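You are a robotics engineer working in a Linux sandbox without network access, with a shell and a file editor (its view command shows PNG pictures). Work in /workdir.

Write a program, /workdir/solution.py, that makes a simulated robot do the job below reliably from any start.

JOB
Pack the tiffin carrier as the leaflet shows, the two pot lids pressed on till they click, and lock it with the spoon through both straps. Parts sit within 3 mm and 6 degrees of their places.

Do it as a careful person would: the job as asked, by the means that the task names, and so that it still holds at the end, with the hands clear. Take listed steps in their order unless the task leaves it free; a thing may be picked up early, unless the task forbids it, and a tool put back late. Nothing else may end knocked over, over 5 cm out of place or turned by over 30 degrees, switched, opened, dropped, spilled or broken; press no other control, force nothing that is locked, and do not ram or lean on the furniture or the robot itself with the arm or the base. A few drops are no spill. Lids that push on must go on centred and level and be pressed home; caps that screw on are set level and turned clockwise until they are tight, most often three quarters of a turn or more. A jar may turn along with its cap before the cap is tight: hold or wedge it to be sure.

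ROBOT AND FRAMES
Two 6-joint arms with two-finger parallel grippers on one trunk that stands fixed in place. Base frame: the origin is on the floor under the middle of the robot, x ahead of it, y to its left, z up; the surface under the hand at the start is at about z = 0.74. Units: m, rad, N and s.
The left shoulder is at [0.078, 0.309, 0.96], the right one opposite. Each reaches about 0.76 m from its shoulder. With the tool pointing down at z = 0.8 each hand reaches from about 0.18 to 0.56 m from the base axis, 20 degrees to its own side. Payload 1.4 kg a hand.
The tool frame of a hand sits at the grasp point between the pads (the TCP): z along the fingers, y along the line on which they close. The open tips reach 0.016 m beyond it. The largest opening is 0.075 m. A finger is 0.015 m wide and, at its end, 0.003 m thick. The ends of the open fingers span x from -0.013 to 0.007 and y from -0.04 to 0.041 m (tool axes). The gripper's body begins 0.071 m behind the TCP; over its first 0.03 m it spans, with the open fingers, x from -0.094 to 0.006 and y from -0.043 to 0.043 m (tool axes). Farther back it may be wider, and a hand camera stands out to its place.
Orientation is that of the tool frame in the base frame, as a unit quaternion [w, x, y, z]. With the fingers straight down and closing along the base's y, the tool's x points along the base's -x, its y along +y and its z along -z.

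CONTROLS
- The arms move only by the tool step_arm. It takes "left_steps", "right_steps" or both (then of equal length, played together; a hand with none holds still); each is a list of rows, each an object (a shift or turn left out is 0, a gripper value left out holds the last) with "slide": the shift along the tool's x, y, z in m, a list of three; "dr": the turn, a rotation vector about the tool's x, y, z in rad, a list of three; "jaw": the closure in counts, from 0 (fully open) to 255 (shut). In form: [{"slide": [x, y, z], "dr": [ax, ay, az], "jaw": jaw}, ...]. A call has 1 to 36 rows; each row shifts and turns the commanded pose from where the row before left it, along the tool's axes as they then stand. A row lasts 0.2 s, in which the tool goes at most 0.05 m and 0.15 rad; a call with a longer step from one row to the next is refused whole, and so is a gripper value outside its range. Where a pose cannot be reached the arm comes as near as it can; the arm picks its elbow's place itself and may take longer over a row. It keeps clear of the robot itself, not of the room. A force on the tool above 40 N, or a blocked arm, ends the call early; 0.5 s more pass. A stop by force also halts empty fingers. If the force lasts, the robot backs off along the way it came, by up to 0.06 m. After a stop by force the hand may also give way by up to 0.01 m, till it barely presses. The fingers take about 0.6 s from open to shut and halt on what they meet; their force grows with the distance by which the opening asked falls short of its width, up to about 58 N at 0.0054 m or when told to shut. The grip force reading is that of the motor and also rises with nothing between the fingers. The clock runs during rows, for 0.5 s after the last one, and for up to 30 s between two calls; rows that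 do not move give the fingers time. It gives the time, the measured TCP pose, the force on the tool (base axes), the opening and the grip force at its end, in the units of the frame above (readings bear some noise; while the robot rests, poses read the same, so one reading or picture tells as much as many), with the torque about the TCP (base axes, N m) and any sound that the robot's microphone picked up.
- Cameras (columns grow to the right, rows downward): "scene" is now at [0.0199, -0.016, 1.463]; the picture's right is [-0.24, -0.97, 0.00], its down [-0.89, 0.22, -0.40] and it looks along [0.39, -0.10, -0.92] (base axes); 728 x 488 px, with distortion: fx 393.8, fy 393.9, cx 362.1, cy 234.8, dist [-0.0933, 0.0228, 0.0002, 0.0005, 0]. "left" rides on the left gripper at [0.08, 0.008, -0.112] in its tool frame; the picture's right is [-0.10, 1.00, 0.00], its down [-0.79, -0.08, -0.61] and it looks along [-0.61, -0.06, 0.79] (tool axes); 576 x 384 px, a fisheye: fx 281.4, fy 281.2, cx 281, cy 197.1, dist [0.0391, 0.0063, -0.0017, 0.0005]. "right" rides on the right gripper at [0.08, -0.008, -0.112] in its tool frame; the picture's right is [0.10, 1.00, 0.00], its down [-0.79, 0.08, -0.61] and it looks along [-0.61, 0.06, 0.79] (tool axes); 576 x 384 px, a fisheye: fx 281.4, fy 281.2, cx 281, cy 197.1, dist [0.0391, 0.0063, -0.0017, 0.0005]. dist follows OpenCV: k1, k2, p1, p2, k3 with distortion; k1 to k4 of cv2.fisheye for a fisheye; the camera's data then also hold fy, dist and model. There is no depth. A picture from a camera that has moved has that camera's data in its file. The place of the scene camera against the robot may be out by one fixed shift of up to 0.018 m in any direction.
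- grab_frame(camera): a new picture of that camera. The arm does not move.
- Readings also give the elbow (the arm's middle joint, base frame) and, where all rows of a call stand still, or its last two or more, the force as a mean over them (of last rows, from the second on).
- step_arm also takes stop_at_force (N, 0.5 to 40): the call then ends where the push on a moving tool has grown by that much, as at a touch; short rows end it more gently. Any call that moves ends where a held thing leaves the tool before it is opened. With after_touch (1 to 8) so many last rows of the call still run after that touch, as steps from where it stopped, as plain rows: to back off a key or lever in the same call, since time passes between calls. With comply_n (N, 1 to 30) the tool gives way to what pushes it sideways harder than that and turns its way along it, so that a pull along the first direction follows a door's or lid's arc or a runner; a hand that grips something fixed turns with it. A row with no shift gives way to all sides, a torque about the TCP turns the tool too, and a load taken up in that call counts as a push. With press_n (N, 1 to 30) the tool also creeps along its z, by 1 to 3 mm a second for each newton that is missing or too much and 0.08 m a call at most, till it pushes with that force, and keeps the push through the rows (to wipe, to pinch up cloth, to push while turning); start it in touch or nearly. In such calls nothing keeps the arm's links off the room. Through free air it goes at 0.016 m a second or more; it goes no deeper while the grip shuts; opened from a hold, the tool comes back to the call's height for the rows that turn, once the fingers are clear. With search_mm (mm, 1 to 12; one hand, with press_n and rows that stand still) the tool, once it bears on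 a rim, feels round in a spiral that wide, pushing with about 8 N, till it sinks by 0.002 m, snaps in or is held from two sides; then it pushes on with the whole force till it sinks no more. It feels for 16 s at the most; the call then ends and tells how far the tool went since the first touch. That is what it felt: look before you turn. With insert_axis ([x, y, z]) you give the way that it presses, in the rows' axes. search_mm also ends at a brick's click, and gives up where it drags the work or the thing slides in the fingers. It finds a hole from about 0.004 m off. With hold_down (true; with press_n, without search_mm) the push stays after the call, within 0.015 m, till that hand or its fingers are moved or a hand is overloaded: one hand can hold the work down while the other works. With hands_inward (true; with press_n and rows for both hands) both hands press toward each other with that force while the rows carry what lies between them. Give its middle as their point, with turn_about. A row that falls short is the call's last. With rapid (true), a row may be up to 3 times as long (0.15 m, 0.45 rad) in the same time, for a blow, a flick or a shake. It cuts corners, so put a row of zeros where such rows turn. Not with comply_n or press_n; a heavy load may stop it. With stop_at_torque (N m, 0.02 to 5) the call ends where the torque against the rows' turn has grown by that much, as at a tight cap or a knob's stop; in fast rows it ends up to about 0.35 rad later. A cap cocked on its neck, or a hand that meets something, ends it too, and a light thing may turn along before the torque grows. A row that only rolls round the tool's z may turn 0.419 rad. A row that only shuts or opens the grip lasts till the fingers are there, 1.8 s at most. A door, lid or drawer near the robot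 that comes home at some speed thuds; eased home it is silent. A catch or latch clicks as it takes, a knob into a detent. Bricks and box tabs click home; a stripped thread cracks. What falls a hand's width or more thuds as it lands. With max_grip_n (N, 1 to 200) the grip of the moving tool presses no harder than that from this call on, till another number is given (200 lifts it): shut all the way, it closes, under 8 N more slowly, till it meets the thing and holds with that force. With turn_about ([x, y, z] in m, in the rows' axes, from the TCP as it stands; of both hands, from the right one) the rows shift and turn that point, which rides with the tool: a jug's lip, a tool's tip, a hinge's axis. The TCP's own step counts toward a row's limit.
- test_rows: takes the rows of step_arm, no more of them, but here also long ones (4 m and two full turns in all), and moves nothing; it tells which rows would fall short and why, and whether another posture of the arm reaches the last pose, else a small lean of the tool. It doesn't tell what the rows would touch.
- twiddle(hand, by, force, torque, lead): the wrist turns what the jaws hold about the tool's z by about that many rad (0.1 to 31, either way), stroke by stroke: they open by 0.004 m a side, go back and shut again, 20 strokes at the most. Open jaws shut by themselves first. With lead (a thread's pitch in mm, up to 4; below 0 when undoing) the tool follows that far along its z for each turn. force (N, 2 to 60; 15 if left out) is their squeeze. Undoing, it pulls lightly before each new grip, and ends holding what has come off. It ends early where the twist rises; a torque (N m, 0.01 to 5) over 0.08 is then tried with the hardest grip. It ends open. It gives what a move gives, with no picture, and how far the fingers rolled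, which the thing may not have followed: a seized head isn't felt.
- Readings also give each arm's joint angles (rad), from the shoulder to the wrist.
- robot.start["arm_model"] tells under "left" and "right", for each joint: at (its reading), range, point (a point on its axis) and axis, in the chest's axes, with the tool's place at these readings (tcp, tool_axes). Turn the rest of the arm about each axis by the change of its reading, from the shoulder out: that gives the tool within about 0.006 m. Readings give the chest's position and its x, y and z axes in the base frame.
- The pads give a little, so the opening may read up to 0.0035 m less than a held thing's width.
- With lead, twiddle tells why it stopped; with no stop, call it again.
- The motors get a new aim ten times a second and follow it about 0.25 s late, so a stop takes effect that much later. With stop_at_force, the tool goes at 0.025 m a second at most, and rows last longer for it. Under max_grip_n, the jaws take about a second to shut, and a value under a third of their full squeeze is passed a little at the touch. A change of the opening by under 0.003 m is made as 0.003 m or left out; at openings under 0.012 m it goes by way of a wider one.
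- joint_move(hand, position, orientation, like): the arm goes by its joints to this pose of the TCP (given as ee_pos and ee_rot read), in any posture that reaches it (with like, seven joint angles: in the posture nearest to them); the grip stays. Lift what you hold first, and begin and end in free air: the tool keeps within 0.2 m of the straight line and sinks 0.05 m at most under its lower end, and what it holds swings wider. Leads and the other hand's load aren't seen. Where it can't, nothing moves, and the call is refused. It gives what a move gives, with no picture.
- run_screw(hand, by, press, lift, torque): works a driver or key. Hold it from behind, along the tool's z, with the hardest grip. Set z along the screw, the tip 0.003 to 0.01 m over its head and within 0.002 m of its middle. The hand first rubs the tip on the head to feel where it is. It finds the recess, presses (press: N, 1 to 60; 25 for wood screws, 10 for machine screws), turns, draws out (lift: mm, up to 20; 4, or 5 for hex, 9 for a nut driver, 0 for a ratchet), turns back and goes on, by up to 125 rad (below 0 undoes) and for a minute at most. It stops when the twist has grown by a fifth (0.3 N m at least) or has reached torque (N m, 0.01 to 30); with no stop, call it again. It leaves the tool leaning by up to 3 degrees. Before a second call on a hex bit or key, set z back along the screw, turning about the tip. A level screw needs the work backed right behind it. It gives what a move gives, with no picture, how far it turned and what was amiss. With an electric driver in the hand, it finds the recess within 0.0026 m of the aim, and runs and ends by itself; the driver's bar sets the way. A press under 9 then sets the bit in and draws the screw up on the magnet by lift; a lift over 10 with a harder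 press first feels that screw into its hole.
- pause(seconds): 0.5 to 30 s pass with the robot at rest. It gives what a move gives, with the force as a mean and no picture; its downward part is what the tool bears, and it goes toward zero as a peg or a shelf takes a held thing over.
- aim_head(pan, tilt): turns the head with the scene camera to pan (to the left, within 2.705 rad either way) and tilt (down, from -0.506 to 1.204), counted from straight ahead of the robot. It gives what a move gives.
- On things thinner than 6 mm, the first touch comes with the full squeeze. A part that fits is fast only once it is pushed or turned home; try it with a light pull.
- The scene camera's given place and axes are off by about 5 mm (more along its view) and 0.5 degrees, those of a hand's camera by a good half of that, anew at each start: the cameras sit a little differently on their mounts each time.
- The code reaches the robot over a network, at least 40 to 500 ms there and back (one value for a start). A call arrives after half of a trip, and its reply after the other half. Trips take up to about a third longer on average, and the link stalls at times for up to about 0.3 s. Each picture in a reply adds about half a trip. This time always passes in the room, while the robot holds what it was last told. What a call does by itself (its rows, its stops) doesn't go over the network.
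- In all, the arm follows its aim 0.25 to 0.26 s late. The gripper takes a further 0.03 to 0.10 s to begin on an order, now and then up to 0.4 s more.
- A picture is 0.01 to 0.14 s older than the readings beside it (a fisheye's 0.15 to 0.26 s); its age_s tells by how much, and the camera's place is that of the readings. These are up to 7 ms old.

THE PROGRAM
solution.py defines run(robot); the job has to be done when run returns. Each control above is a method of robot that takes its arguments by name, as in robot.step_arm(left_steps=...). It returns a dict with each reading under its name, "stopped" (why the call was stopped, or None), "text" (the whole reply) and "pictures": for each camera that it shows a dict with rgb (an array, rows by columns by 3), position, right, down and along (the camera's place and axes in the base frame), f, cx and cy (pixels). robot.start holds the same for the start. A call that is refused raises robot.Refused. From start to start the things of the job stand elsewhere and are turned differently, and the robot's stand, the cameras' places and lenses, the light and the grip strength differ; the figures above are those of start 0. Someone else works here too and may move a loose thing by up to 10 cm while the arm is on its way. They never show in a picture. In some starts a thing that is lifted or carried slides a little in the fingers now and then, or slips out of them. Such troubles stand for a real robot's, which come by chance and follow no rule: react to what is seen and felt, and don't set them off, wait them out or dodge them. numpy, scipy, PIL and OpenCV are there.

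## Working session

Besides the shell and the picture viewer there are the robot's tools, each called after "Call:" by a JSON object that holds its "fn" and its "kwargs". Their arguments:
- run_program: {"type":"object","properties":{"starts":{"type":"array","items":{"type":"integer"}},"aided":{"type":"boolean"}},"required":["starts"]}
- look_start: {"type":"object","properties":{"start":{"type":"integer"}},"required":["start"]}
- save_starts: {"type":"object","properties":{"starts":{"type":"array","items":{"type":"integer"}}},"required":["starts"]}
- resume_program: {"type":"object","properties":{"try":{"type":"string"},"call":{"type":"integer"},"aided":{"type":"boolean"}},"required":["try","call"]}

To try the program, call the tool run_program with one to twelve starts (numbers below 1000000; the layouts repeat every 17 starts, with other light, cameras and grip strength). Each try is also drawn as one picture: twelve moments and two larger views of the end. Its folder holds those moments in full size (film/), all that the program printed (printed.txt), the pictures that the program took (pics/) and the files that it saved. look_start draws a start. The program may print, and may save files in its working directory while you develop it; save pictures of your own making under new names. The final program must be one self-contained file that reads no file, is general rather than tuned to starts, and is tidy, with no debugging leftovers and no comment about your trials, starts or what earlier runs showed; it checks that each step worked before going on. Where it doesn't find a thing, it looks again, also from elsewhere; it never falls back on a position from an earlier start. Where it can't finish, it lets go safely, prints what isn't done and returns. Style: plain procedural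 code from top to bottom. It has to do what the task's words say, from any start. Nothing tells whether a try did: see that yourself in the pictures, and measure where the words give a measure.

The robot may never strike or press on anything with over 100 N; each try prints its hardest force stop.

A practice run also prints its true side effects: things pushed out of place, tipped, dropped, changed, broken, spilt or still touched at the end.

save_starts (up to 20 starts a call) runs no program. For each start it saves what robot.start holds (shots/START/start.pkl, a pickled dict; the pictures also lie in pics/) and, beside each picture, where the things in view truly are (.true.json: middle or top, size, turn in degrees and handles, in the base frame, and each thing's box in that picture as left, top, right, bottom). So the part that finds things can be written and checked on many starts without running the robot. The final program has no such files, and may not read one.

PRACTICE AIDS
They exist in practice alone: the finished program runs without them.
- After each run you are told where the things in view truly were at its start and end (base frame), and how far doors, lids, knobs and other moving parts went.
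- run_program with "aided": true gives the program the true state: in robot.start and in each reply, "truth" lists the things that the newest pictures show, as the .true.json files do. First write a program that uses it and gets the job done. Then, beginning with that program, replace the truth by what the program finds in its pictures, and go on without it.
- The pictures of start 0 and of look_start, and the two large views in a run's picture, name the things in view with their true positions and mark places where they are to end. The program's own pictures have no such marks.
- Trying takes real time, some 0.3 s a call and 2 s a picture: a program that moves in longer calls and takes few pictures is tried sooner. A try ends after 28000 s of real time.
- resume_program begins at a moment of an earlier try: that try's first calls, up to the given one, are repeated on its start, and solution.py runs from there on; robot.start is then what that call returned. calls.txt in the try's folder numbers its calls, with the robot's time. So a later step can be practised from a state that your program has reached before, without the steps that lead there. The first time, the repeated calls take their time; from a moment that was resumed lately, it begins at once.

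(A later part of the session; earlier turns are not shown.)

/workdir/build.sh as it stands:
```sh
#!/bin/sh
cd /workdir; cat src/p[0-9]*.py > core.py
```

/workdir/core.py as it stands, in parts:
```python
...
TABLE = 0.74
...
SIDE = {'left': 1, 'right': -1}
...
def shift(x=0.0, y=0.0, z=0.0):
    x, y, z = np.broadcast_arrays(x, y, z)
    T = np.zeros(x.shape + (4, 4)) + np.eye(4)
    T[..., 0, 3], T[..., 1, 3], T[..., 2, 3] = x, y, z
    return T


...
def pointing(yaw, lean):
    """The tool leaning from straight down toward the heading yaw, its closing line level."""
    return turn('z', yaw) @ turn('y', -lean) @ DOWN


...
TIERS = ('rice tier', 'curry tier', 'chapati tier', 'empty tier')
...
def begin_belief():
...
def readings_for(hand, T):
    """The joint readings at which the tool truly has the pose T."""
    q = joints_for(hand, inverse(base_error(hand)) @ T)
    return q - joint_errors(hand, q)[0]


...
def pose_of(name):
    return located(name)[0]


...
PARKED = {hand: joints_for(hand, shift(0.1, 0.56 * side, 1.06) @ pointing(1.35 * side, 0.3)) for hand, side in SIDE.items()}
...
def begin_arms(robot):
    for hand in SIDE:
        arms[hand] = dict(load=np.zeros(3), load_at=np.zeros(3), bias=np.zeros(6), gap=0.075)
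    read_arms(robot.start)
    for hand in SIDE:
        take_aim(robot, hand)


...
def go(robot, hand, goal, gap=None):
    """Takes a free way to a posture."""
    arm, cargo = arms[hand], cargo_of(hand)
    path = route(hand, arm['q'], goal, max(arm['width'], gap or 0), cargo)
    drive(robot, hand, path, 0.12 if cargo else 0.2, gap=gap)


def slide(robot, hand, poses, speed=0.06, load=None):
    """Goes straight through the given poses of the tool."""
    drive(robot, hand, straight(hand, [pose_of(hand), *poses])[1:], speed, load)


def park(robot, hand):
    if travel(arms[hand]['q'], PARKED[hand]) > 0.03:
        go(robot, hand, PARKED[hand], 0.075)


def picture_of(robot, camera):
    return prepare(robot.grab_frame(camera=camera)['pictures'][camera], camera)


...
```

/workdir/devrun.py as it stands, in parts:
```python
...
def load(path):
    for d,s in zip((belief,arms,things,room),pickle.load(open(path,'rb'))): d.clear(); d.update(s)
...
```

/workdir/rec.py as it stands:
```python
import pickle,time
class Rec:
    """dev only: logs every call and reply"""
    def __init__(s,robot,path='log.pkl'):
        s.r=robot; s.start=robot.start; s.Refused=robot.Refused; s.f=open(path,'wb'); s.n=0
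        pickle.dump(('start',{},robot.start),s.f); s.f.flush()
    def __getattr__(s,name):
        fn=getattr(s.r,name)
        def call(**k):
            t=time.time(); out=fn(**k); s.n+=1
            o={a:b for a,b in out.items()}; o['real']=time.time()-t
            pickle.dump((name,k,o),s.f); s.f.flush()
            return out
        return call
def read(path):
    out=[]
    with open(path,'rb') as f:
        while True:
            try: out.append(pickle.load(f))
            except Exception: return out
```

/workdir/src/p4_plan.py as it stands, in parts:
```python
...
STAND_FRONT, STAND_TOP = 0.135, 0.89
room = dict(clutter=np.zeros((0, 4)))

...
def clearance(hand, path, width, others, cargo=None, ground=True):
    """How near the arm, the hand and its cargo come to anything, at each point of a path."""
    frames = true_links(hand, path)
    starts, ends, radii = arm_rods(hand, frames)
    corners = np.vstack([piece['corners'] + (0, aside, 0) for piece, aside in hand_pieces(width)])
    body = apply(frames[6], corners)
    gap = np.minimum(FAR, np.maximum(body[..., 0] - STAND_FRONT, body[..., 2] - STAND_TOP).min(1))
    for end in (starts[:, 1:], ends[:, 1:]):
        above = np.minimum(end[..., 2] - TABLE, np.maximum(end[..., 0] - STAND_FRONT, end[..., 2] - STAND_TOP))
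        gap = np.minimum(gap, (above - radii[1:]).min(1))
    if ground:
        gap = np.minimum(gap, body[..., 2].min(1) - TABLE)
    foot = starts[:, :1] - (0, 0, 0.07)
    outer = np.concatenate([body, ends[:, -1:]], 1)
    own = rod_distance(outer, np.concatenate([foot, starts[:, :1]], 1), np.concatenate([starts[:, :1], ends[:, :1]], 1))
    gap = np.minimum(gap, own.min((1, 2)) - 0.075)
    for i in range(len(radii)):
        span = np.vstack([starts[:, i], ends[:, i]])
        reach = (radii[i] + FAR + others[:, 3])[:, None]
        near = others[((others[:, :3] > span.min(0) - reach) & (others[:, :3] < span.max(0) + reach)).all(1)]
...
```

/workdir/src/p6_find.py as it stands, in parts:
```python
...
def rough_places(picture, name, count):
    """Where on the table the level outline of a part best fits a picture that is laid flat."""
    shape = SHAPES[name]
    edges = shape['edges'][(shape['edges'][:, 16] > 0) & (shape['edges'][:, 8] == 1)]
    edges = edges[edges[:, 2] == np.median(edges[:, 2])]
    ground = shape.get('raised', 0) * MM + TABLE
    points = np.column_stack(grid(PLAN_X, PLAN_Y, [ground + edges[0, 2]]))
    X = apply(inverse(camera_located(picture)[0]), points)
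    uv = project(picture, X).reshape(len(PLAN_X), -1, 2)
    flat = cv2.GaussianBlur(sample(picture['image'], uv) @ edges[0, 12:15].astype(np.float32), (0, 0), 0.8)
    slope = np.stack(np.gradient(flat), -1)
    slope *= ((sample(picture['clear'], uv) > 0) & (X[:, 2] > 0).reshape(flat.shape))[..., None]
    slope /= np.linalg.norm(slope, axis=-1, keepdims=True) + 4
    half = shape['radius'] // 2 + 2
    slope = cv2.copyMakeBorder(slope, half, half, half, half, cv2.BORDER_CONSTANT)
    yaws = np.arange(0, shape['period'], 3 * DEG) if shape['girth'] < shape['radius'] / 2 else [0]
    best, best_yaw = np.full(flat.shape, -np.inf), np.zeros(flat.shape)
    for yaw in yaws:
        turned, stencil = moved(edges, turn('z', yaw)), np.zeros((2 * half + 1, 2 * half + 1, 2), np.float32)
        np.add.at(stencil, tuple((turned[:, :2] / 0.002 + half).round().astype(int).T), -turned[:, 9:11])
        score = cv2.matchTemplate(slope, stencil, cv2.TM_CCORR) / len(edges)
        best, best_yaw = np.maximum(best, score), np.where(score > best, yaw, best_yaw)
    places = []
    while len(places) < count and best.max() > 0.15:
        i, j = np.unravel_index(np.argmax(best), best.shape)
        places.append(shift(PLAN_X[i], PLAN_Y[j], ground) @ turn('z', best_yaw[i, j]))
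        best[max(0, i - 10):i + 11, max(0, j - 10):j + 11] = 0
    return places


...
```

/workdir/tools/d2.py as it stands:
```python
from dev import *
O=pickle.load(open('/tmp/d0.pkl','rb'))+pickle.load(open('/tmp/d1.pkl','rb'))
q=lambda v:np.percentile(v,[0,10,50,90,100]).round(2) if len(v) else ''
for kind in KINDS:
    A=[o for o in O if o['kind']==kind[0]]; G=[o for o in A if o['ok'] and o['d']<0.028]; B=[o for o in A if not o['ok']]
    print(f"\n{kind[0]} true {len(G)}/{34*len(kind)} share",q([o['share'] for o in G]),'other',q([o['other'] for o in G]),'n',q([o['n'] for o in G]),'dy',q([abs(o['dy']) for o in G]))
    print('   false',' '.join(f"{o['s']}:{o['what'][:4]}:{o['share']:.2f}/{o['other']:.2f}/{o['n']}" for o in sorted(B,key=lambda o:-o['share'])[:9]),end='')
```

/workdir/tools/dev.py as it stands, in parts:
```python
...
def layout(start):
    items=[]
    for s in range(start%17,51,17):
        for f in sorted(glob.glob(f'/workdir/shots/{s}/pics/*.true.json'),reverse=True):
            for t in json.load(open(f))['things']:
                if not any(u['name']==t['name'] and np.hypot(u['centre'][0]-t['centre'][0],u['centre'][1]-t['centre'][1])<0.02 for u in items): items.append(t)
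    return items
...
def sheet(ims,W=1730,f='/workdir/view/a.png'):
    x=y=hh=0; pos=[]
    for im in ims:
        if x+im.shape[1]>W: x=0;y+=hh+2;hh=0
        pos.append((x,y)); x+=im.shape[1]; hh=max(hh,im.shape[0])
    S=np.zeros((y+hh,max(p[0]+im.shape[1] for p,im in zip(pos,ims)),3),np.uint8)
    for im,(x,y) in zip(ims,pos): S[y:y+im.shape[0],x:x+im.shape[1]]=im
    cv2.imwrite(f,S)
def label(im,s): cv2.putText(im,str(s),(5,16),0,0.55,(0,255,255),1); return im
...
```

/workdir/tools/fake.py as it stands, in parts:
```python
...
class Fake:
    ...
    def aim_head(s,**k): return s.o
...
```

```bash
cd /workdir && sed -i "s|half = shape\['radius'\] // 2 + 2|half = int(shape['radius']) // 2 + 2|" src/p6_find.py && ./build.sh && cd tools && export OMP_NUM_THREADS=1 && (python d1.py "range(0,34,2)" /tmp/d0.pkl & python d1.py "range(1,34,2)" /tmp/d1.pkl; wait) && echo && python d2.py
```

```text
1 4.7; 0 4.9; 3 5.0; 2 5.5; 5 4.9; 4 4.7; 7 4.8; 6 4.7; 9 4.7; 8 5.0; 11 5.3; 10 5.0; 13 5.3; 12 5.0; 15 5.4; 14 5.3; 17 4.9; 16 4.9; 18 4.9; 19 5.1; 20 5.1; 21 5.3; 22 5.1; 23 5.1; 24 5.1; 25 5.2; 26 4.8; 27 5.0; 28 5.1; 29 5.1; 30 5.2; 31 5.2; 32 5.1; 33 5.1; 

rice tier true 121/136 share [0.58 0.9  1.   1.   1.  ] other [0.16 0.69 0.82 0.91 0.98] n [ 39.  69. 155. 158. 159.] dy [ 0.    0.04  0.31  0.89 67.5 ]
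   false 2:top :1.00/0.01/159 10:top :1.00/0.01/95 14:top :1.00/0.05/158 18:top :1.00/0.03/158 20:top :1.00/0.15/69 22:top :1.00/0.06/149 5:top :1.00/0.02/119 7:top :1.00/0.07/113 13:top :1.00/0.05/159
inner lid 1 true 88/102 share [0.73 0.98 1.   1.   1.  ] other [0. 0. 0. 0. 0.] n [38.  55.7 99.  99.  99. ] dy [0. 0. 0. 0. 0.]
   false 2:-:1.00/0.00/20 20:top :0.88/0.00/26 3:-:0.79/0.00/28 11:chap:0.68/0.00/65 15:top :0.64/0.00/99 22:rice:0.56/0.00/99 23:-:0.56/0.00/18 22:-:0.55/0.00/99 20:-:0.54/0.00/99
frame true 34/34 share [0.84 0.88 0.92 0.94 0.96] other [0.33 0.48 0.67 0.87 0.93] n [104.  140.2 170.  174.  176. ] dy [ 0.01  0.22  1.47  8.65 39.95]
   false 0:chap:1.00/0.32/168 0:-:1.00/0.20/174 0:-:1.00/0.31/169 0:-:1.00/0.19/168 2:-:1.00/0.24/159 2:chap:1.00/0.20/160 2:-:1.00/0.25/26 4:chap:1.00/0.35/167 4:-:1.00/0.17/175
top lid true 30/34 share [0.61 1.   1.   1.   1.  ] other [0.   0.66 0.81 0.95 1.  ] n [ 24.   52.7 104.5 108.  108. ] dy [0. 0. 0. 0. 0.]
   false 2:-:1.00/0.00/21 4:inne:1.00/0.17/108 10:inne:1.00/0.26/69 14:inne:1.00/0.10/108 20:inne:1.00/0.25/108 20:inne:1.00/0.28/43 22:inne:1.00/0.38/70 22:inne:1.00/0.13/105 1:fram:1.00/0.00/89
handle true 37/34 share [0.29 0.78 0.98 0.99 1.  ] other [0.16 0.65 0.83 1.   1.  ] n [ 91.  91. 111. 112. 112.] dy [0.01 0.12 0.34 0.64 3.51]
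   false 19:-:0.78/0.09/106 2:-:0.77/0.21/117 4:-:0.76/0.35/117 19:-:0.74/0.11/120 13:-:0.74/0.41/117 31:-:0.73/0.28/119 19:-:0.71/0.16/102 8:-:0.71/0.41/120 21:-:0.71/0.43/117
spoon true 42/34 share [0.64 0.78 0.99 1.   1.  ] other [0. 0. 0. 0. 0.] n [23.  49.4 97.  97.  97. ] dy [  0.     0.13   0.43   0.8  179.79]
   false 25:-:0.98/0.00/53 19:-:0.95/0.00/55 19:-:0.94/0.00/62 1:-:0.92/0.00/26 18:-:0.88/0.00/80 18:-:0.86/0.00/84 20:-:0.85/0.00/30 20:-:0.85/0.00/30 20:-:0.84/0.00/59
red pot true 46/34 share [0.01 0.31 0.96 1.   1.  ] other [0.   0.   0.82 1.   1.  ] n [16. 20. 42. 42. 42.] dy [0. 0. 0. 0. 0.]
   false 17:red :1.00/0.08/42 23:red :1.00/0.00/29 29:red :0.97/0.00/42 8:red :0.96/0.14/42 33:red :0.96/0.07/42 19:red :0.90/0.00/42 15:curr:0.87/1.00/16 12:red :0.86/0.00/42 18:red :0.86/0.23/42
green pot true 29/34 share [0.21 0.27 0.86 0.96 1.  ] other [0.   0.   0.36 0.61 0.91] n [20. 42. 42. 42. 42.] dy [0. 0. 0. 0. 0.]
   false 23:gree:1.00/0.15/42 29:gree:1.00/0.07/32 12:gree:1.00/0.00/29 15:gree:0.93/0.08/42 27:gree:0.93/0.07/42 32:gree:0.86/0.00/42 19:gree:0.86/0.23/42 10:gree:0.82/0.07/42 4:gree:0.79/0.69/42
red lid true 34/34 share [0.79 0.9  1.   1.   1.  ] other [0.11 0.21 0.93 1.   1.  ] n [25. 37. 37. 37. 37.] dy [0. 0. 0. 0. 0.]
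   false 4:red :1.00/0.27/37 8:red :1.00/0.67/37 10:-:1.00/0.13/37 14:red :1.00/0.57/21 14:-:1.00/0.21/23 18:red :1.00/1.00/16 22:red :1.00/0.27/37 30:red :1.00/0.25/37 5:-:1.00/0.20/37
green lid true 33/34 share [0.73 1.   1.   1.   1.  ] other [0.31 0.64 0.99 1.   1.  ] n [25. 37. 37. 37. 37.] dy [0. 0. 0. 0. 0.]
   false 6:-:1.00/0.40/19 20:-:1.00/0.25/37 22:gree:1.00/0.27/37 13:gree:1.00/0.25/37 26:gree:0.95/0.33/37 4:gree:0.95/0.21/37 18:gree:0.95/0.20/37 5:gree:0.91/0.13/37 25:-:0.91/0.13/37
```

View /workdir/start0/pics/000_scene.png

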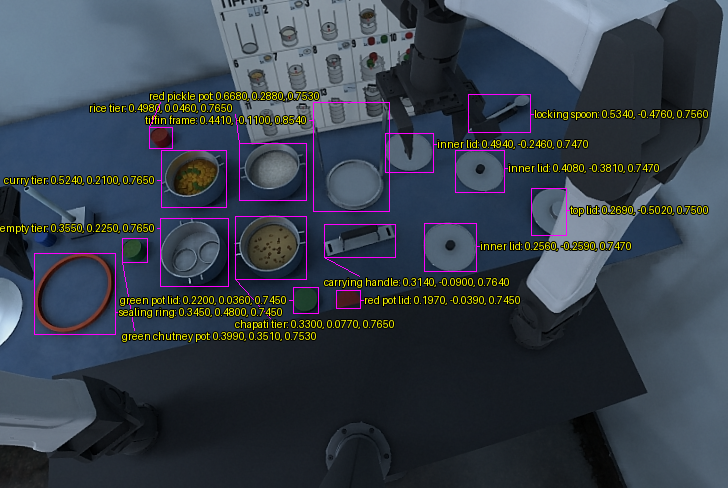

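```bash
cd /workdir/tools && cat > /tmp/v.py <<'E'
import sys; sys.path.insert(0,'/workdir/tools')
from dev import *
ims=[]
for s in range(17,29):
    st=pickle.load(open(f'/workdir/shots/{s}/start.pkl','rb'))
    ims.append(label(cv2.resize(st['pictures']['scene']['rgb'][:360,:,::-1],None,fx=0.78,fy=0.78,interpolation=cv2.INTER_AREA),s))
sheet(ims)
ims=[]
for s in range(17,29):
    st=pickle.load(open(f'/workdir/shots/{s}/start.pkl','rb'))
    ims.append(label(cv2.resize(st['pictures']['left']['rgb'][::-1,::-1,::-1],None,fx=0.74,fy=0.74,interpolation=cv2.INTER_AREA),s))
sheet(ims,f='/workdir/view/b.png')
E
python /tmp/v.py
```

```text
(no output)
```

View /workdir/view/a.png

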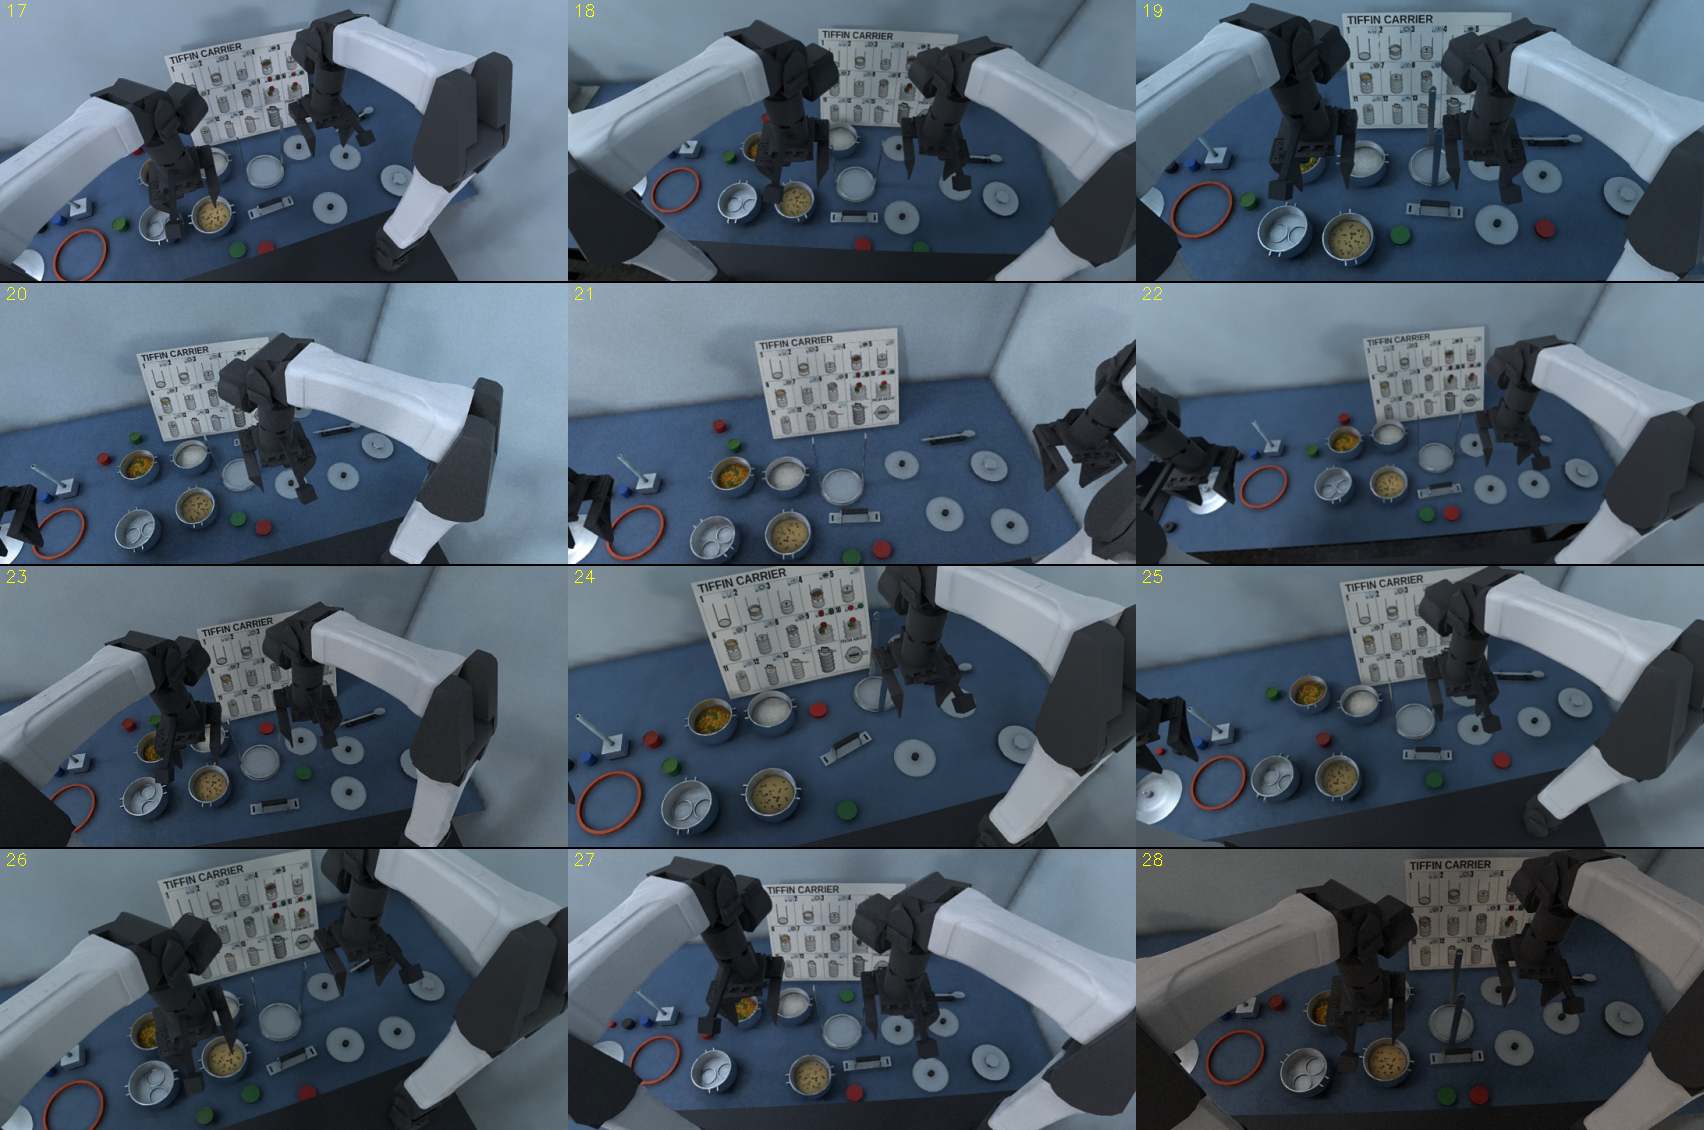

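View /workdir/view/b.png

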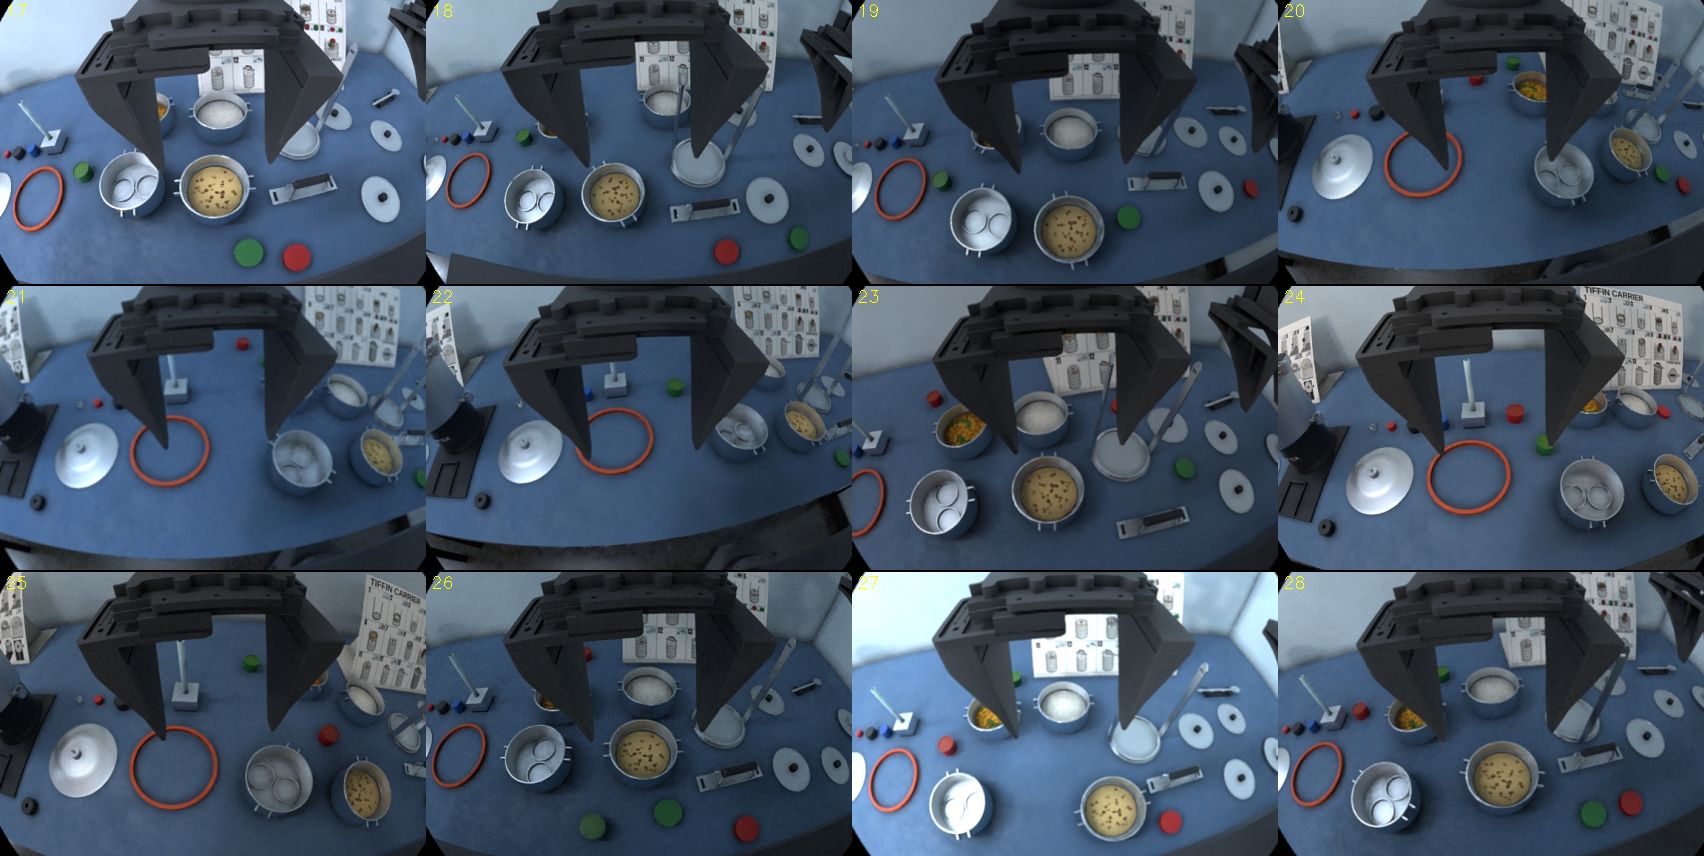

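```bash
cd /workdir && cp solution.py tools/sol_truth.py && python - <<'E'
import re
s=open('src/p4_plan.py').read()
s=s.replace("room = dict(clutter=np.zeros((0, 4)))","room = {}")
s=s.replace("above = np.minimum(end[..., 2] - TABLE, np.maximum","above = np.minimum(end[..., 2] - room['ground'], np.maximum")
s=s.replace("gap = np.minimum(gap, body[..., 2].min(1) - TABLE)","gap = np.minimum(gap, body[..., 2].min(1) - room['ground'])")
open('src/p4_plan.py','w').write(s)
E
./build.sh; cat > solution.py <<'E'
import sys
sys.path.insert(0,'/workdir')
from devrun import *
VIEWS = [(0.28, 0.46, -0.2), (0.3, 0.33, 0.3), (0.42, 0.22, 0.0), (0.3, 0.1, -0.7)]
def run(robot):
    robot=Rec(robot)
    begin_belief(); begin_arms(robot)
    room.update(ground=0.98,clutter=np.zeros((0,4)))
    for hand in SIDE:
        slide(robot, hand, [shift(z=max(0.01, 1.06 - pose_of(hand)[2, 3])) @ pose_of(hand)],0.15)
    for hand in SIDE: park(robot, hand)
    robot.aim_head(pan=-0.05, tilt=1.1)
    picture_of(robot,'scene')
    for h,s in SIDE.items():
        for x,y,yaw in VIEWS:
            go(robot,h,readings_for(h,shift(x,y*s,1.05)@pointing(yaw*s,0.25))); picture_of(robot,h)
        park(robot,h)
    print('ok',robot.n)
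E
cd tools; for s in 0 1 2 3 4 5 6 7 8 9 10 11 12 13 14 15 16; do python fake.py $s 2>&1 | tail -1; done; python - <<'E'
from dev import *
print([ (np.round(pickle.load(open(f'/workdir/shots/{s}/start.pkl','rb'))['right_ee_pos'][2],2)) for s in range(17)])
O=pickle.load(open('/tmp/d0.pkl','rb'))+pickle.load(open('/tmp/d1.pkl','rb'))
for n in TIERS:
    c=np.array([o['col'] for o in O if o['kind']=='rice tier' and o['what']==n and o['n']>140 and o['d']<0.028])
    print(n,len(c),'r/b',np.percentile(c[:,0]/c[:,2],[0,10,50,90,100]),'r/g',np.percentile(c[:,0]/c[:,1],[0,10,50,90,100]))
print([(o['s'],o['xy'].round(2)) for o in O if o['kind']=='frame' and o['what']=='-' and o['share']>0.95 and o['n']>100][:12])
E
```

```text
ok 26
ok 26
ok 26
ok 26
ok 26
ok 26
ok 26
ok 26
ok 26
ok 26
ok 26
ok 26
ok 26
ok 26
ok 26
ok 26
ok 26
[np.float64(0.98), np.float64(0.98), np.float64(1.01), np.float64(0.98), np.float64(0.98), np.float64(0.98), np.float64(0.98), np.float64(0.98), np.float64(0.98), np.float64(0.98), np.float64(0.98), np.float64(1.02), np.float64(0.98), np.float64(0.98), np.float64(0.98), np.float64(0.98), np.float64(0.98)]
rice tier 15 r/b [0.82 0.88 0.93 0.99 1.04] r/g [0.89 0.92 0.94 0.97 1.02]
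curry tier 11 r/b [3.45 3.5  3.91 4.47 4.48] r/g [1.22 1.24 1.31 1.37 1.4 ]
chapati tier 26 r/b [1.37 1.49 1.63 1.7  2.07] r/g [1.01 1.07 1.12 1.17 1.26]
empty tier 22 r/b [0.73 0.76 0.8  0.84 0.96] r/g [0.85 0.86 0.88 0.91 0.98]
[(0, array([0.38, 0.25])), (0, array([0.54, 0.06])), (0, array([0.56, 0.24])), (2, array([0.35, 0.32])), (4, array([0.56, 0.28])), (6, array([0.38, 0.16])), (6, array([0.37, 0.36])), (6, array([0.54, 0.34])), (8, array([0.33, 0.34])), (10, array([0.33, 0.41])), (10, array([0.3 , 0.11])), (14, array([0.27, 0.38]))]
```

Call:
{"fn": "run_program", "kwargs": {"starts": [19,21,23,27,28,32]}}

```text
start 19: the program ran to its end; ended at 69 s after 26 calls; force stops 0; side effects: none; picture: runs/014_start19/film.png
truly, at the start (base frame, m): tiffin frame middle [0.508, -0.058, 0.854], turned -177.0 degrees; rice tier middle [0.505, 0.119, 0.765], turned -90.0 degrees; inner lid middle [0.336, -0.205, 0.747], turned -86.0 degrees; curry tier middle [0.517, 0.282, 0.765], turned 151.0 degrees; inner lid middle [0.468, -0.347, 0.747], turned -88.0 degrees; chapati tier middle [0.298, 0.141, 0.765], turned 10.0 degrees; inner lid middle [0.509, -0.207, 0.747], turned -115.0 degrees; empty tier middle [0.32, 0.291, 0.765], turned -8.0 degrees; green chutney pot middle [0.408, 0.405, 0.753], turned -167.0 degrees; top lid middle [0.4, -0.553, 0.75], turned -137.0 degrees; carrying handle middle [0.377, -0.058, 0.764], turned -96.0 degrees; locking spoon middle [0.58, -0.391, 0.756], turned -91.0 degrees; green pot lid middle [0.313, 0.026, 0.745], turned -82.0 degrees; red pot lid middle [0.318, -0.319, 0.745], turned -169.0 degrees; spoon rest middle [0.58, -0.386, 0.748], turned -91.0 degrees
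truly, at the end (base frame, m): tiffin frame middle [0.508, -0.058, 0.854], turned -177.0 degrees; rice tier middle [0.505, 0.119, 0.765], turned -90.0 degrees; inner lid middle [0.336, -0.205, 0.747], turned -86.0 degrees; curry tier middle [0.517, 0.282, 0.765], turned 151.0 degrees; inner lid middle [0.468, -0.347, 0.747], turned -88.0 degrees; chapati tier middle [0.298, 0.141, 0.765], turned 10.0 degrees; inner lid middle [0.509, -0.207, 0.747], turned -115.0 degrees; empty tier middle [0.32, 0.291, 0.765], turned -8.0 degrees; green chutney pot middle [0.408, 0.405, 0.753], turned -167.0 degrees; red pickle pot middle [0.747, 0.279, 0.753], turned -117.0 degrees; top lid middle [0.4, -0.553, 0.75], turned -137.0 degrees; carrying handle middle [0.377, -0.058, 0.764], turned -96.0 degrees; locking spoon middle [0.58, -0.391, 0.756], turned -91.0 degrees; green pot lid middle [0.313, 0.026, 0.745], turned -82.0 degrees; red pot lid middle [0.318, -0.319, 0.745], turned -169.0 degrees; sealing ring middle [0.395, 0.53, 0.745], turned -90.0 degrees
ok 26

start 21: the program ran to its end; ended at 67 s after 26 calls; force stops 0; side effects: none; picture: runs/014_start21/film.png
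truly, at the start (base frame, m): tiffin frame middle [0.465, -0.051, 0.854], turned -91.0 degrees; rice tier middle [0.503, 0.103, 0.765], turned -92.0 degrees; inner lid middle [0.278, -0.49, 0.747], turned 157.0 degrees; curry tier middle [0.524, 0.259, 0.765], turned -93.0 degrees; inner lid middle [0.34, -0.322, 0.747], turned -75.0 degrees; chapati tier middle [0.325, 0.099, 0.765], turned 179.0 degrees; inner lid middle [0.518, -0.242, 0.747], turned 164.0 degrees; empty tier middle [0.335, 0.289, 0.765], turned -134.0 degrees; green chutney pot middle [0.653, 0.272, 0.753], turned -132.0 degrees; red pickle pot middle [0.746, 0.332, 0.753], turned 6.0 degrees; top lid middle [0.474, -0.508, 0.75], turned 91.0 degrees; carrying handle middle [0.364, -0.074, 0.764], turned -96.0 degrees; locking spoon middle [0.595, -0.414, 0.756], turned -88.0 degrees; green pot lid middle [0.253, -0.051, 0.745], turned -59.0 degrees; red pot lid middle [0.264, -0.13, 0.745], turned 157.0 degrees; sealing ring middle [0.395, 0.53, 0.745], turned -90.0 degrees
truly, at the end (base frame, m): tiffin frame middle [0.465, -0.051, 0.854], turned -91.0 degrees; rice tier middle [0.503, 0.103, 0.765], turned -92.0 degrees; inner lid middle [0.278, -0.49, 0.747], turned 157.0 degrees; curry tier middle [0.524, 0.259, 0.765], turned -93.0 degrees; inner lid middle [0.34, -0.322, 0.747], turned -75.0 degrees; chapati tier middle [0.325, 0.099, 0.765], turned 179.0 degrees; inner lid middle [0.518, -0.242, 0.747], turned 164.0 degrees; empty tier middle [0.335, 0.289, 0.765], turned -134.0 degrees; green chutney pot middle [0.653, 0.272, 0.753], turned -132.0 degrees; red pickle pot middle [0.746, 0.332, 0.753], turned 6.0 degrees; top lid middle [0.474, -0.508, 0.75], turned 91.0 degrees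; carrying handle middle [0.364, -0.074, 0.764], turned -96.0 degrees; locking spoon middle [0.595, -0.414, 0.756], turned -88.0 degrees; green pot lid middle [0.253, -0.051, 0.745], turned -59.0 degrees; red pot lid middle [0.264, -0.13, 0.745], turned 157.0 degrees; sealing ring middle [0.395, 0.53, 0.745], turned -90.0 degrees
ok 26

start 23: the program ran to its end; ended at 70 s after 26 calls; force stops 0; side effects: none; picture: runs/014_start23/film.png
truly, at the start (base frame, m): tiffin frame middle [0.409, -0.001, 0.854], turned -98.0 degrees; rice tier middle [0.5, 0.15, 0.765], turned -90.0 degrees; inner lid middle [0.266, -0.244, 0.747], turned -171.0 degrees; curry tier middle [0.491, 0.312, 0.765], turned -89.0 degrees; inner lid middle [0.406, -0.283, 0.747], turned -82.0 degrees; chapati tier middle [0.342, 0.149, 0.765], turned -8.0 degrees; inner lid middle [0.465, -0.141, 0.747], turned -89.0 degrees; empty tier middle [0.334, 0.335, 0.765], turned -80.0 degrees; green chutney pot middle [0.616, 0.33, 0.753], turned -112.0 degrees; red pickle pot middle [0.618, 0.426, 0.753], turned 180.0 degrees; top lid middle [0.318, -0.489, 0.75], turned -52.0 degrees; carrying handle middle [0.261, -0.025, 0.764], turned -92.0 degrees; locking spoon middle [0.514, -0.362, 0.756], turned -79.0 degrees; green pot lid middle [0.347, -0.126, 0.745], turned -149.0 degrees; red pot lid middle [0.529, -0.038, 0.745], turned -176.0 degrees; spoon rest middle [0.513, -0.358, 0.748], turned -79.0 degrees
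truly, at the end (base frame, m): tiffin frame middle [0.409, -0.001, 0.854], turned -98.0 degrees; rice tier middle [0.5, 0.15, 0.765], turned -90.0 degrees; inner lid middle [0.266, -0.244, 0.747], turned -171.0 degrees; curry tier middle [0.491, 0.312, 0.765], turned -89.0 degrees; inner lid middle [0.406, -0.283, 0.747], turned -82.0 degrees; chapati tier middle [0.342, 0.149, 0.765], turned -8.0 degrees; inner lid middle [0.465, -0.141, 0.747], turned -89.0 degrees; empty tier middle [0.334, 0.335, 0.765], turned -80.0 degrees; green chutney pot middle [0.616, 0.33, 0.753], turned -112.0 degrees; red pickle pot middle [0.618, 0.426, 0.753], turned 180.0 degrees; top lid middle [0.318, -0.489, 0.75], turned -52.0 degrees; carrying handle middle [0.261, -0.025, 0.764], turned -92.0 degrees; locking spoon middle [0.514, -0.362, 0.756], turned -79.0 degrees; green pot lid middle [0.347, -0.126, 0.745], turned -149.0 degrees; red pot lid middle [0.529, -0.038, 0.745], turned -176.0 degrees; sealing ring middle [0.345, 0.58, 0.745], turned -90.0 degrees
ok 26

start 27: the program crashed; ended at 20 s after 7 calls; force stops 0; side effects: none; picture: runs/014_start27/film.png
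truly, at the start (base frame, m): tiffin frame middle [0.408, 0.002, 0.854], turned -94.0 degrees; rice tier middle [0.494, 0.154, 0.765], turned -91.0 degrees; inner lid middle [0.254, -0.245, 0.747], turned 86.0 degrees; curry tier middle [0.49, 0.315, 0.765], turned -90.0 degrees; inner lid middle [0.423, -0.319, 0.747], turned -91.0 degrees; chapati tier middle [0.258, 0.093, 0.765], turned -82.0 degrees; inner lid middle [0.405, -0.171, 0.747], turned 75.0 degrees; empty tier middle [0.288, 0.369, 0.765], turned 15.0 degrees; green chutney pot middle [0.609, 0.276, 0.753], turned -138.0 degrees; red pickle pot middle [0.423, 0.427, 0.753], turned 82.0 degrees; top lid middle [0.276, -0.432, 0.75], turned -21.0 degrees; carrying handle middle [0.297, -0.066, 0.764], turned -87.0 degrees; locking spoon middle [0.516, -0.319, 0.756], turned -92.0 degrees; green pot lid middle [0.536, -0.019, 0.745], turned 51.0 degrees; red pot lid middle [0.212, -0.022, 0.745], turned -85.0 degrees; spoon rest middle [0.517, -0.315, 0.748], turned -92.0 degrees
truly, at the end (base frame, m): tiffin frame middle [0.408, 0.002, 0.854], turned -94.0 degrees; rice tier middle [0.494, 0.154, 0.765], turned -91.0 degrees; inner lid middle [0.254, -0.245, 0.747], turned 86.0 degrees; curry tier middle [0.49, 0.315, 0.765], turned -90.0 degrees; inner lid middle [0.423, -0.319, 0.747], turned -91.0 degrees; chapati tier middle [0.258, 0.093, 0.765], turned -82.0 degrees; inner lid middle [0.405, -0.171, 0.747], turned 75.0 degrees; empty tier middle [0.288, 0.369, 0.765], turned 15.0 degrees; green chutney pot middle [0.609, 0.276, 0.753], turned -138.0 degrees; red pickle pot middle [0.423, 0.427, 0.753], turned 82.0 degrees; top lid middle [0.276, -0.432, 0.75], turned -21.0 degrees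; carrying handle middle [0.297, -0.066, 0.764], turned -87.0 degrees; locking spoon middle [0.516, -0.319, 0.756], turned -92.0 degrees; green pot lid middle [0.536, -0.019, 0.745], turned 51.0 degrees; red pot lid middle [0.212, -0.022, 0.745], turned -85.0 degrees; sealing ring middle [0.345, 0.58, 0.745], turned -90.0 degrees
Traceback (most recent call last):
  File "solution.py", line 11, in run
    for hand in SIDE: park(robot, hand)
                      ~~~~^^^^^^^^^^^^^
  File "/workdir/core.py", line 1279, in park
    go(robot, hand, PARKED[hand], 0.075)
    ~~^^^^^^^^^^^^^^^^^^^^^^^^^^^^^^^^^^
  File "/workdir/core.py", line 1269, in go
    drive(robot, hand, path, 0.12 if cargo else 0.2, gap=gap)
    ~~~~~^^^^^^^^^^^^^^^^^^^^^^^^^^^^^^^^^^^^^^^^^^^^^^^^^^^^
  File "/workdir/core.py", line 1223, in drive
    send(robot, hand, rows)
    ~~~~^^^^^^^^^^^^^^^^^^^
  File "/workdir/core.py", line 1189, in send
    raise Trouble(f'the {hand} hand was stopped: {reply["stopped"]}')
core.Trouble: the right hand was stopped: stopped in row 26 (right hand): the arm was blocked; the commanded pose is now the measured one

start 28: the program ran to its end; ended at 69 s after 26 calls; force stops 0; side effects: none; picture: runs/014_start28/film.png
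truly, at the start (base frame, m): tiffin frame middle [0.423, -0.101, 0.854], turned 176.0 degrees; rice tier middle [0.505, 0.064, 0.765], turned -91.0 degrees; inner lid middle [0.344, -0.262, 0.747], turned -98.0 degrees; curry tier middle [0.459, 0.229, 0.765], turned -95.0 degrees; inner lid middle [0.428, -0.415, 0.747], turned -61.0 degrees; chapati tier middle [0.306, 0.07, 0.765], turned -108.0 degrees; inner lid middle [0.528, -0.25, 0.747], turned -100.0 degrees; empty tier middle [0.286, 0.27, 0.765], turned 59.0 degrees; green chutney pot middle [0.601, 0.186, 0.753], turned 55.0 degrees; red pickle pot middle [0.506, 0.391, 0.753], turned 64.0 degrees; top lid middle [0.418, -0.6, 0.75], turned 43.0 degrees; carrying handle middle [0.322, -0.107, 0.764], turned -89.0 degrees; locking spoon middle [0.558, -0.462, 0.756], turned -91.0 degrees; green pot lid middle [0.22, -0.071, 0.745], turned -92.0 degrees; red pot lid middle [0.218, -0.15, 0.745], turned -84.0 degrees; tiffin leaflet middle [0.712, -0.202, 0.873], turned -89.0 degrees
truly, at the end (base frame, m): tiffin frame middle [0.423, -0.101, 0.854], turned 176.0 degrees; rice tier middle [0.505, 0.064, 0.765], turned -91.0 degrees; inner lid middle [0.344, -0.262, 0.747], turned -98.0 degrees; curry tier middle [0.459, 0.229, 0.765], turned -95.0 degrees; inner lid middle [0.428, -0.415, 0.747], turned -61.0 degrees; chapati tier middle [0.306, 0.07, 0.765], turned -108.0 degrees; inner lid middle [0.528, -0.25, 0.747], turned -100.0 degrees; empty tier middle [0.286, 0.27, 0.765], turned 59.0 degrees; green chutney pot middle [0.601, 0.186, 0.753], turned 55.0 degrees; red pickle pot middle [0.506, 0.391, 0.753], turned 64.0 degrees; top lid middle [0.418, -0.6, 0.75], turned 43.0 degrees;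 carrying handle middle [0.322, -0.107, 0.764], turned -89.0 degrees; locking spoon middle [0.558, -0.462, 0.756], turned -91.0 degrees; green pot lid middle [0.22, -0.071, 0.745], turned -92.0 degrees; red pot lid middle [0.218, -0.15, 0.745], turned -84.0 degrees; sealing ring middle [0.345, 0.48, 0.745], turned -90.0 degrees
ok 26

start 32: the program ran to its end; ended at 64 s after 26 calls; force stops 0; side effects: none; picture: runs/014_start32/film.png
truly, at the start (base frame, m): tiffin frame middle [0.41, -0.107, 0.854], turned -89.0 degrees; rice tier middle [0.499, 0.051, 0.765], turned -82.0 degrees; inner lid middle [0.342, -0.262, 0.747], turned -84.0 degrees; curry tier middle [0.547, 0.224, 0.765], turned 147.0 degrees; inner lid middle [0.448, -0.412, 0.747], turned -99.0 degrees; chapati tier middle [0.325, 0.088, 0.765], turned -88.0 degrees; inner lid middle [0.525, -0.255, 0.747], turned -75.0 degrees; empty tier middle [0.298, 0.243, 0.765], turned -86.0 degrees; green chutney pot middle [0.405, 0.313, 0.753], turned -127.0 degrees; red pickle pot middle [0.478, 0.368, 0.753], turned 135.0 degrees; top lid middle [0.466, -0.548, 0.75], turned -97.0 degrees; carrying handle middle [0.268, -0.071, 0.764], turned -94.0 degrees; locking spoon middle [0.624, -0.439, 0.756], turned -126.0 degrees; green pot lid middle [0.241, -0.38, 0.745], turned 113.0 degrees; red pot lid middle [0.211, -0.206, 0.745], turned 174.0 degrees; gauge tube middle [0.49, 0.47, 0.822], turned -90.0 degrees
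truly, at the end (base frame, m): tiffin frame middle [0.41, -0.107, 0.854], turned -89.0 degrees; rice tier middle [0.499, 0.051, 0.765], turned -82.0 degrees; inner lid middle [0.342, -0.262, 0.747], turned -84.0 degrees; curry tier middle [0.547, 0.224, 0.765], turned 147.0 degrees; inner lid middle [0.448, -0.412, 0.747], turned -99.0 degrees; chapati tier middle [0.325, 0.088, 0.765], turned -88.0 degrees; inner lid middle [0.525, -0.255, 0.747], turned -75.0 degrees; empty tier middle [0.298, 0.243, 0.765], turned -86.0 degrees; green chutney pot middle [0.405, 0.313, 0.753], turned -127.0 degrees; red pickle pot middle [0.478, 0.368, 0.753], turned 135.0 degrees; top lid middle [0.466, -0.548, 0.75], turned -97.0 degrees; carrying handle middle [0.268, -0.071, 0.764], turned -94.0 degrees; locking spoon middle [0.624, -0.439, 0.756], turned -126.0 degrees; green pot lid middle [0.241, -0.38, 0.745], turned 113.0 degrees; red pot lid middle [0.211, -0.206, 0.745], turned 174.0 degrees; sealing ring middle [0.345, 0.48, 0.745], turned -90.0 degrees
ok 26
```

```bash
cd /workdir/tools && ls ../runs/014_start27/film | head -30; python - <<'E'
from dev import *
L=read('/workdir/runs/014_start27/log.pkl')
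for n,k,o in L[-2:]: print(n,o['right_ee_pos'],o['right_force'],o['right_joint angles'],o['right_elbow'],o['stopped'] if 'stopped' in o else '')
print(PARKED['right'])
fs=sorted(glob.glob('/workdir/runs/014_start27/film/*'))
sheet([cv2.resize(cv2.imread(f),None,fx=0.8,fy=0.8) for f in fs[-3:]]+[cv2.imread('/workdir/shots/27/pics/000_scene.png')])
# right wall in each layout
for s in range(17):
    it=layout(s); print(s,[ (t['name'],t['centre'][:2]) for t in it if t['name'] in('sealing ring','tiffin leaflet','top lid')])
E
```

```text
00_0s.png
01_0s.png
02_7s.png
03_7s.png
04_7s.png
05_13s.png
06_13s.png
07_19s.png
08_19s.png
09_19s.png
10_20s.png
11_20s.png
step_arm [0.1404, -0.553, 1.0589] [0.4, -0.1, -1.1] [-1.271, -0.073, 0.0, 1.567, 1.363, 1.555, -0.012] [0.0601, -0.3009, 1.2231] stopped in row 26 (right hand): the arm was blocked; the commanded pose is now the measured one
joint_move [0.1402, -0.553, 1.059] [-0.3, 0.1, 0.4] [-1.272, -0.073, 0.0, 1.567, 1.363, 1.555, -0.012] [0.0601, -0.3009, 1.2231] None
[-1.42 -0.1   1.58  1.35  1.55 -0.07]
0 [('top lid', [0.269, -0.502]), ('sealing ring', [0.345, 0.48]), ('tiffin leaflet', [0.688, -0.125])]
1 [('top lid', [0.359, -0.447])]
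2 [('top lid', [0.4, -0.553])]
3 [('top lid', [0.453, -0.486]), ('sealing ring', [0.395, 0.58])]
4 [('top lid', [0.474, -0.508]), ('sealing ring', [0.395, 0.53])]
5 [('top lid', [0.404, -0.591]), ('sealing ring', [0.445, 0.48])]
6 [('top lid', [0.317, -0.489])]
7 [('top lid', [0.3, -0.542]), ('sealing ring', [0.395, 0.48])]
8 [('top lid', [0.392, -0.621]), ('sealing ring', [0.345, 0.48])]
9 [('top lid', [0.391, -0.619])]
10 [('top lid', [0.276, -0.432])]
11 [('top lid', [0.418, -0.6]), ('tiffin leaflet', [0.712, -0.202])]
12 [('top lid', [0.328, -0.618]), ('tiffin leaflet', [0.7, -0.223])]
13 [('top lid', [0.371, -0.55]), ('sealing ring', [0.395, 0.48])]
14 [('top lid', [0.412, -0.442])]
15 [('top lid', [0.466, -0.548])]
16 [('top lid', [0.397, -0.667]), ('sealing ring', [0.395, 0.43])]
```

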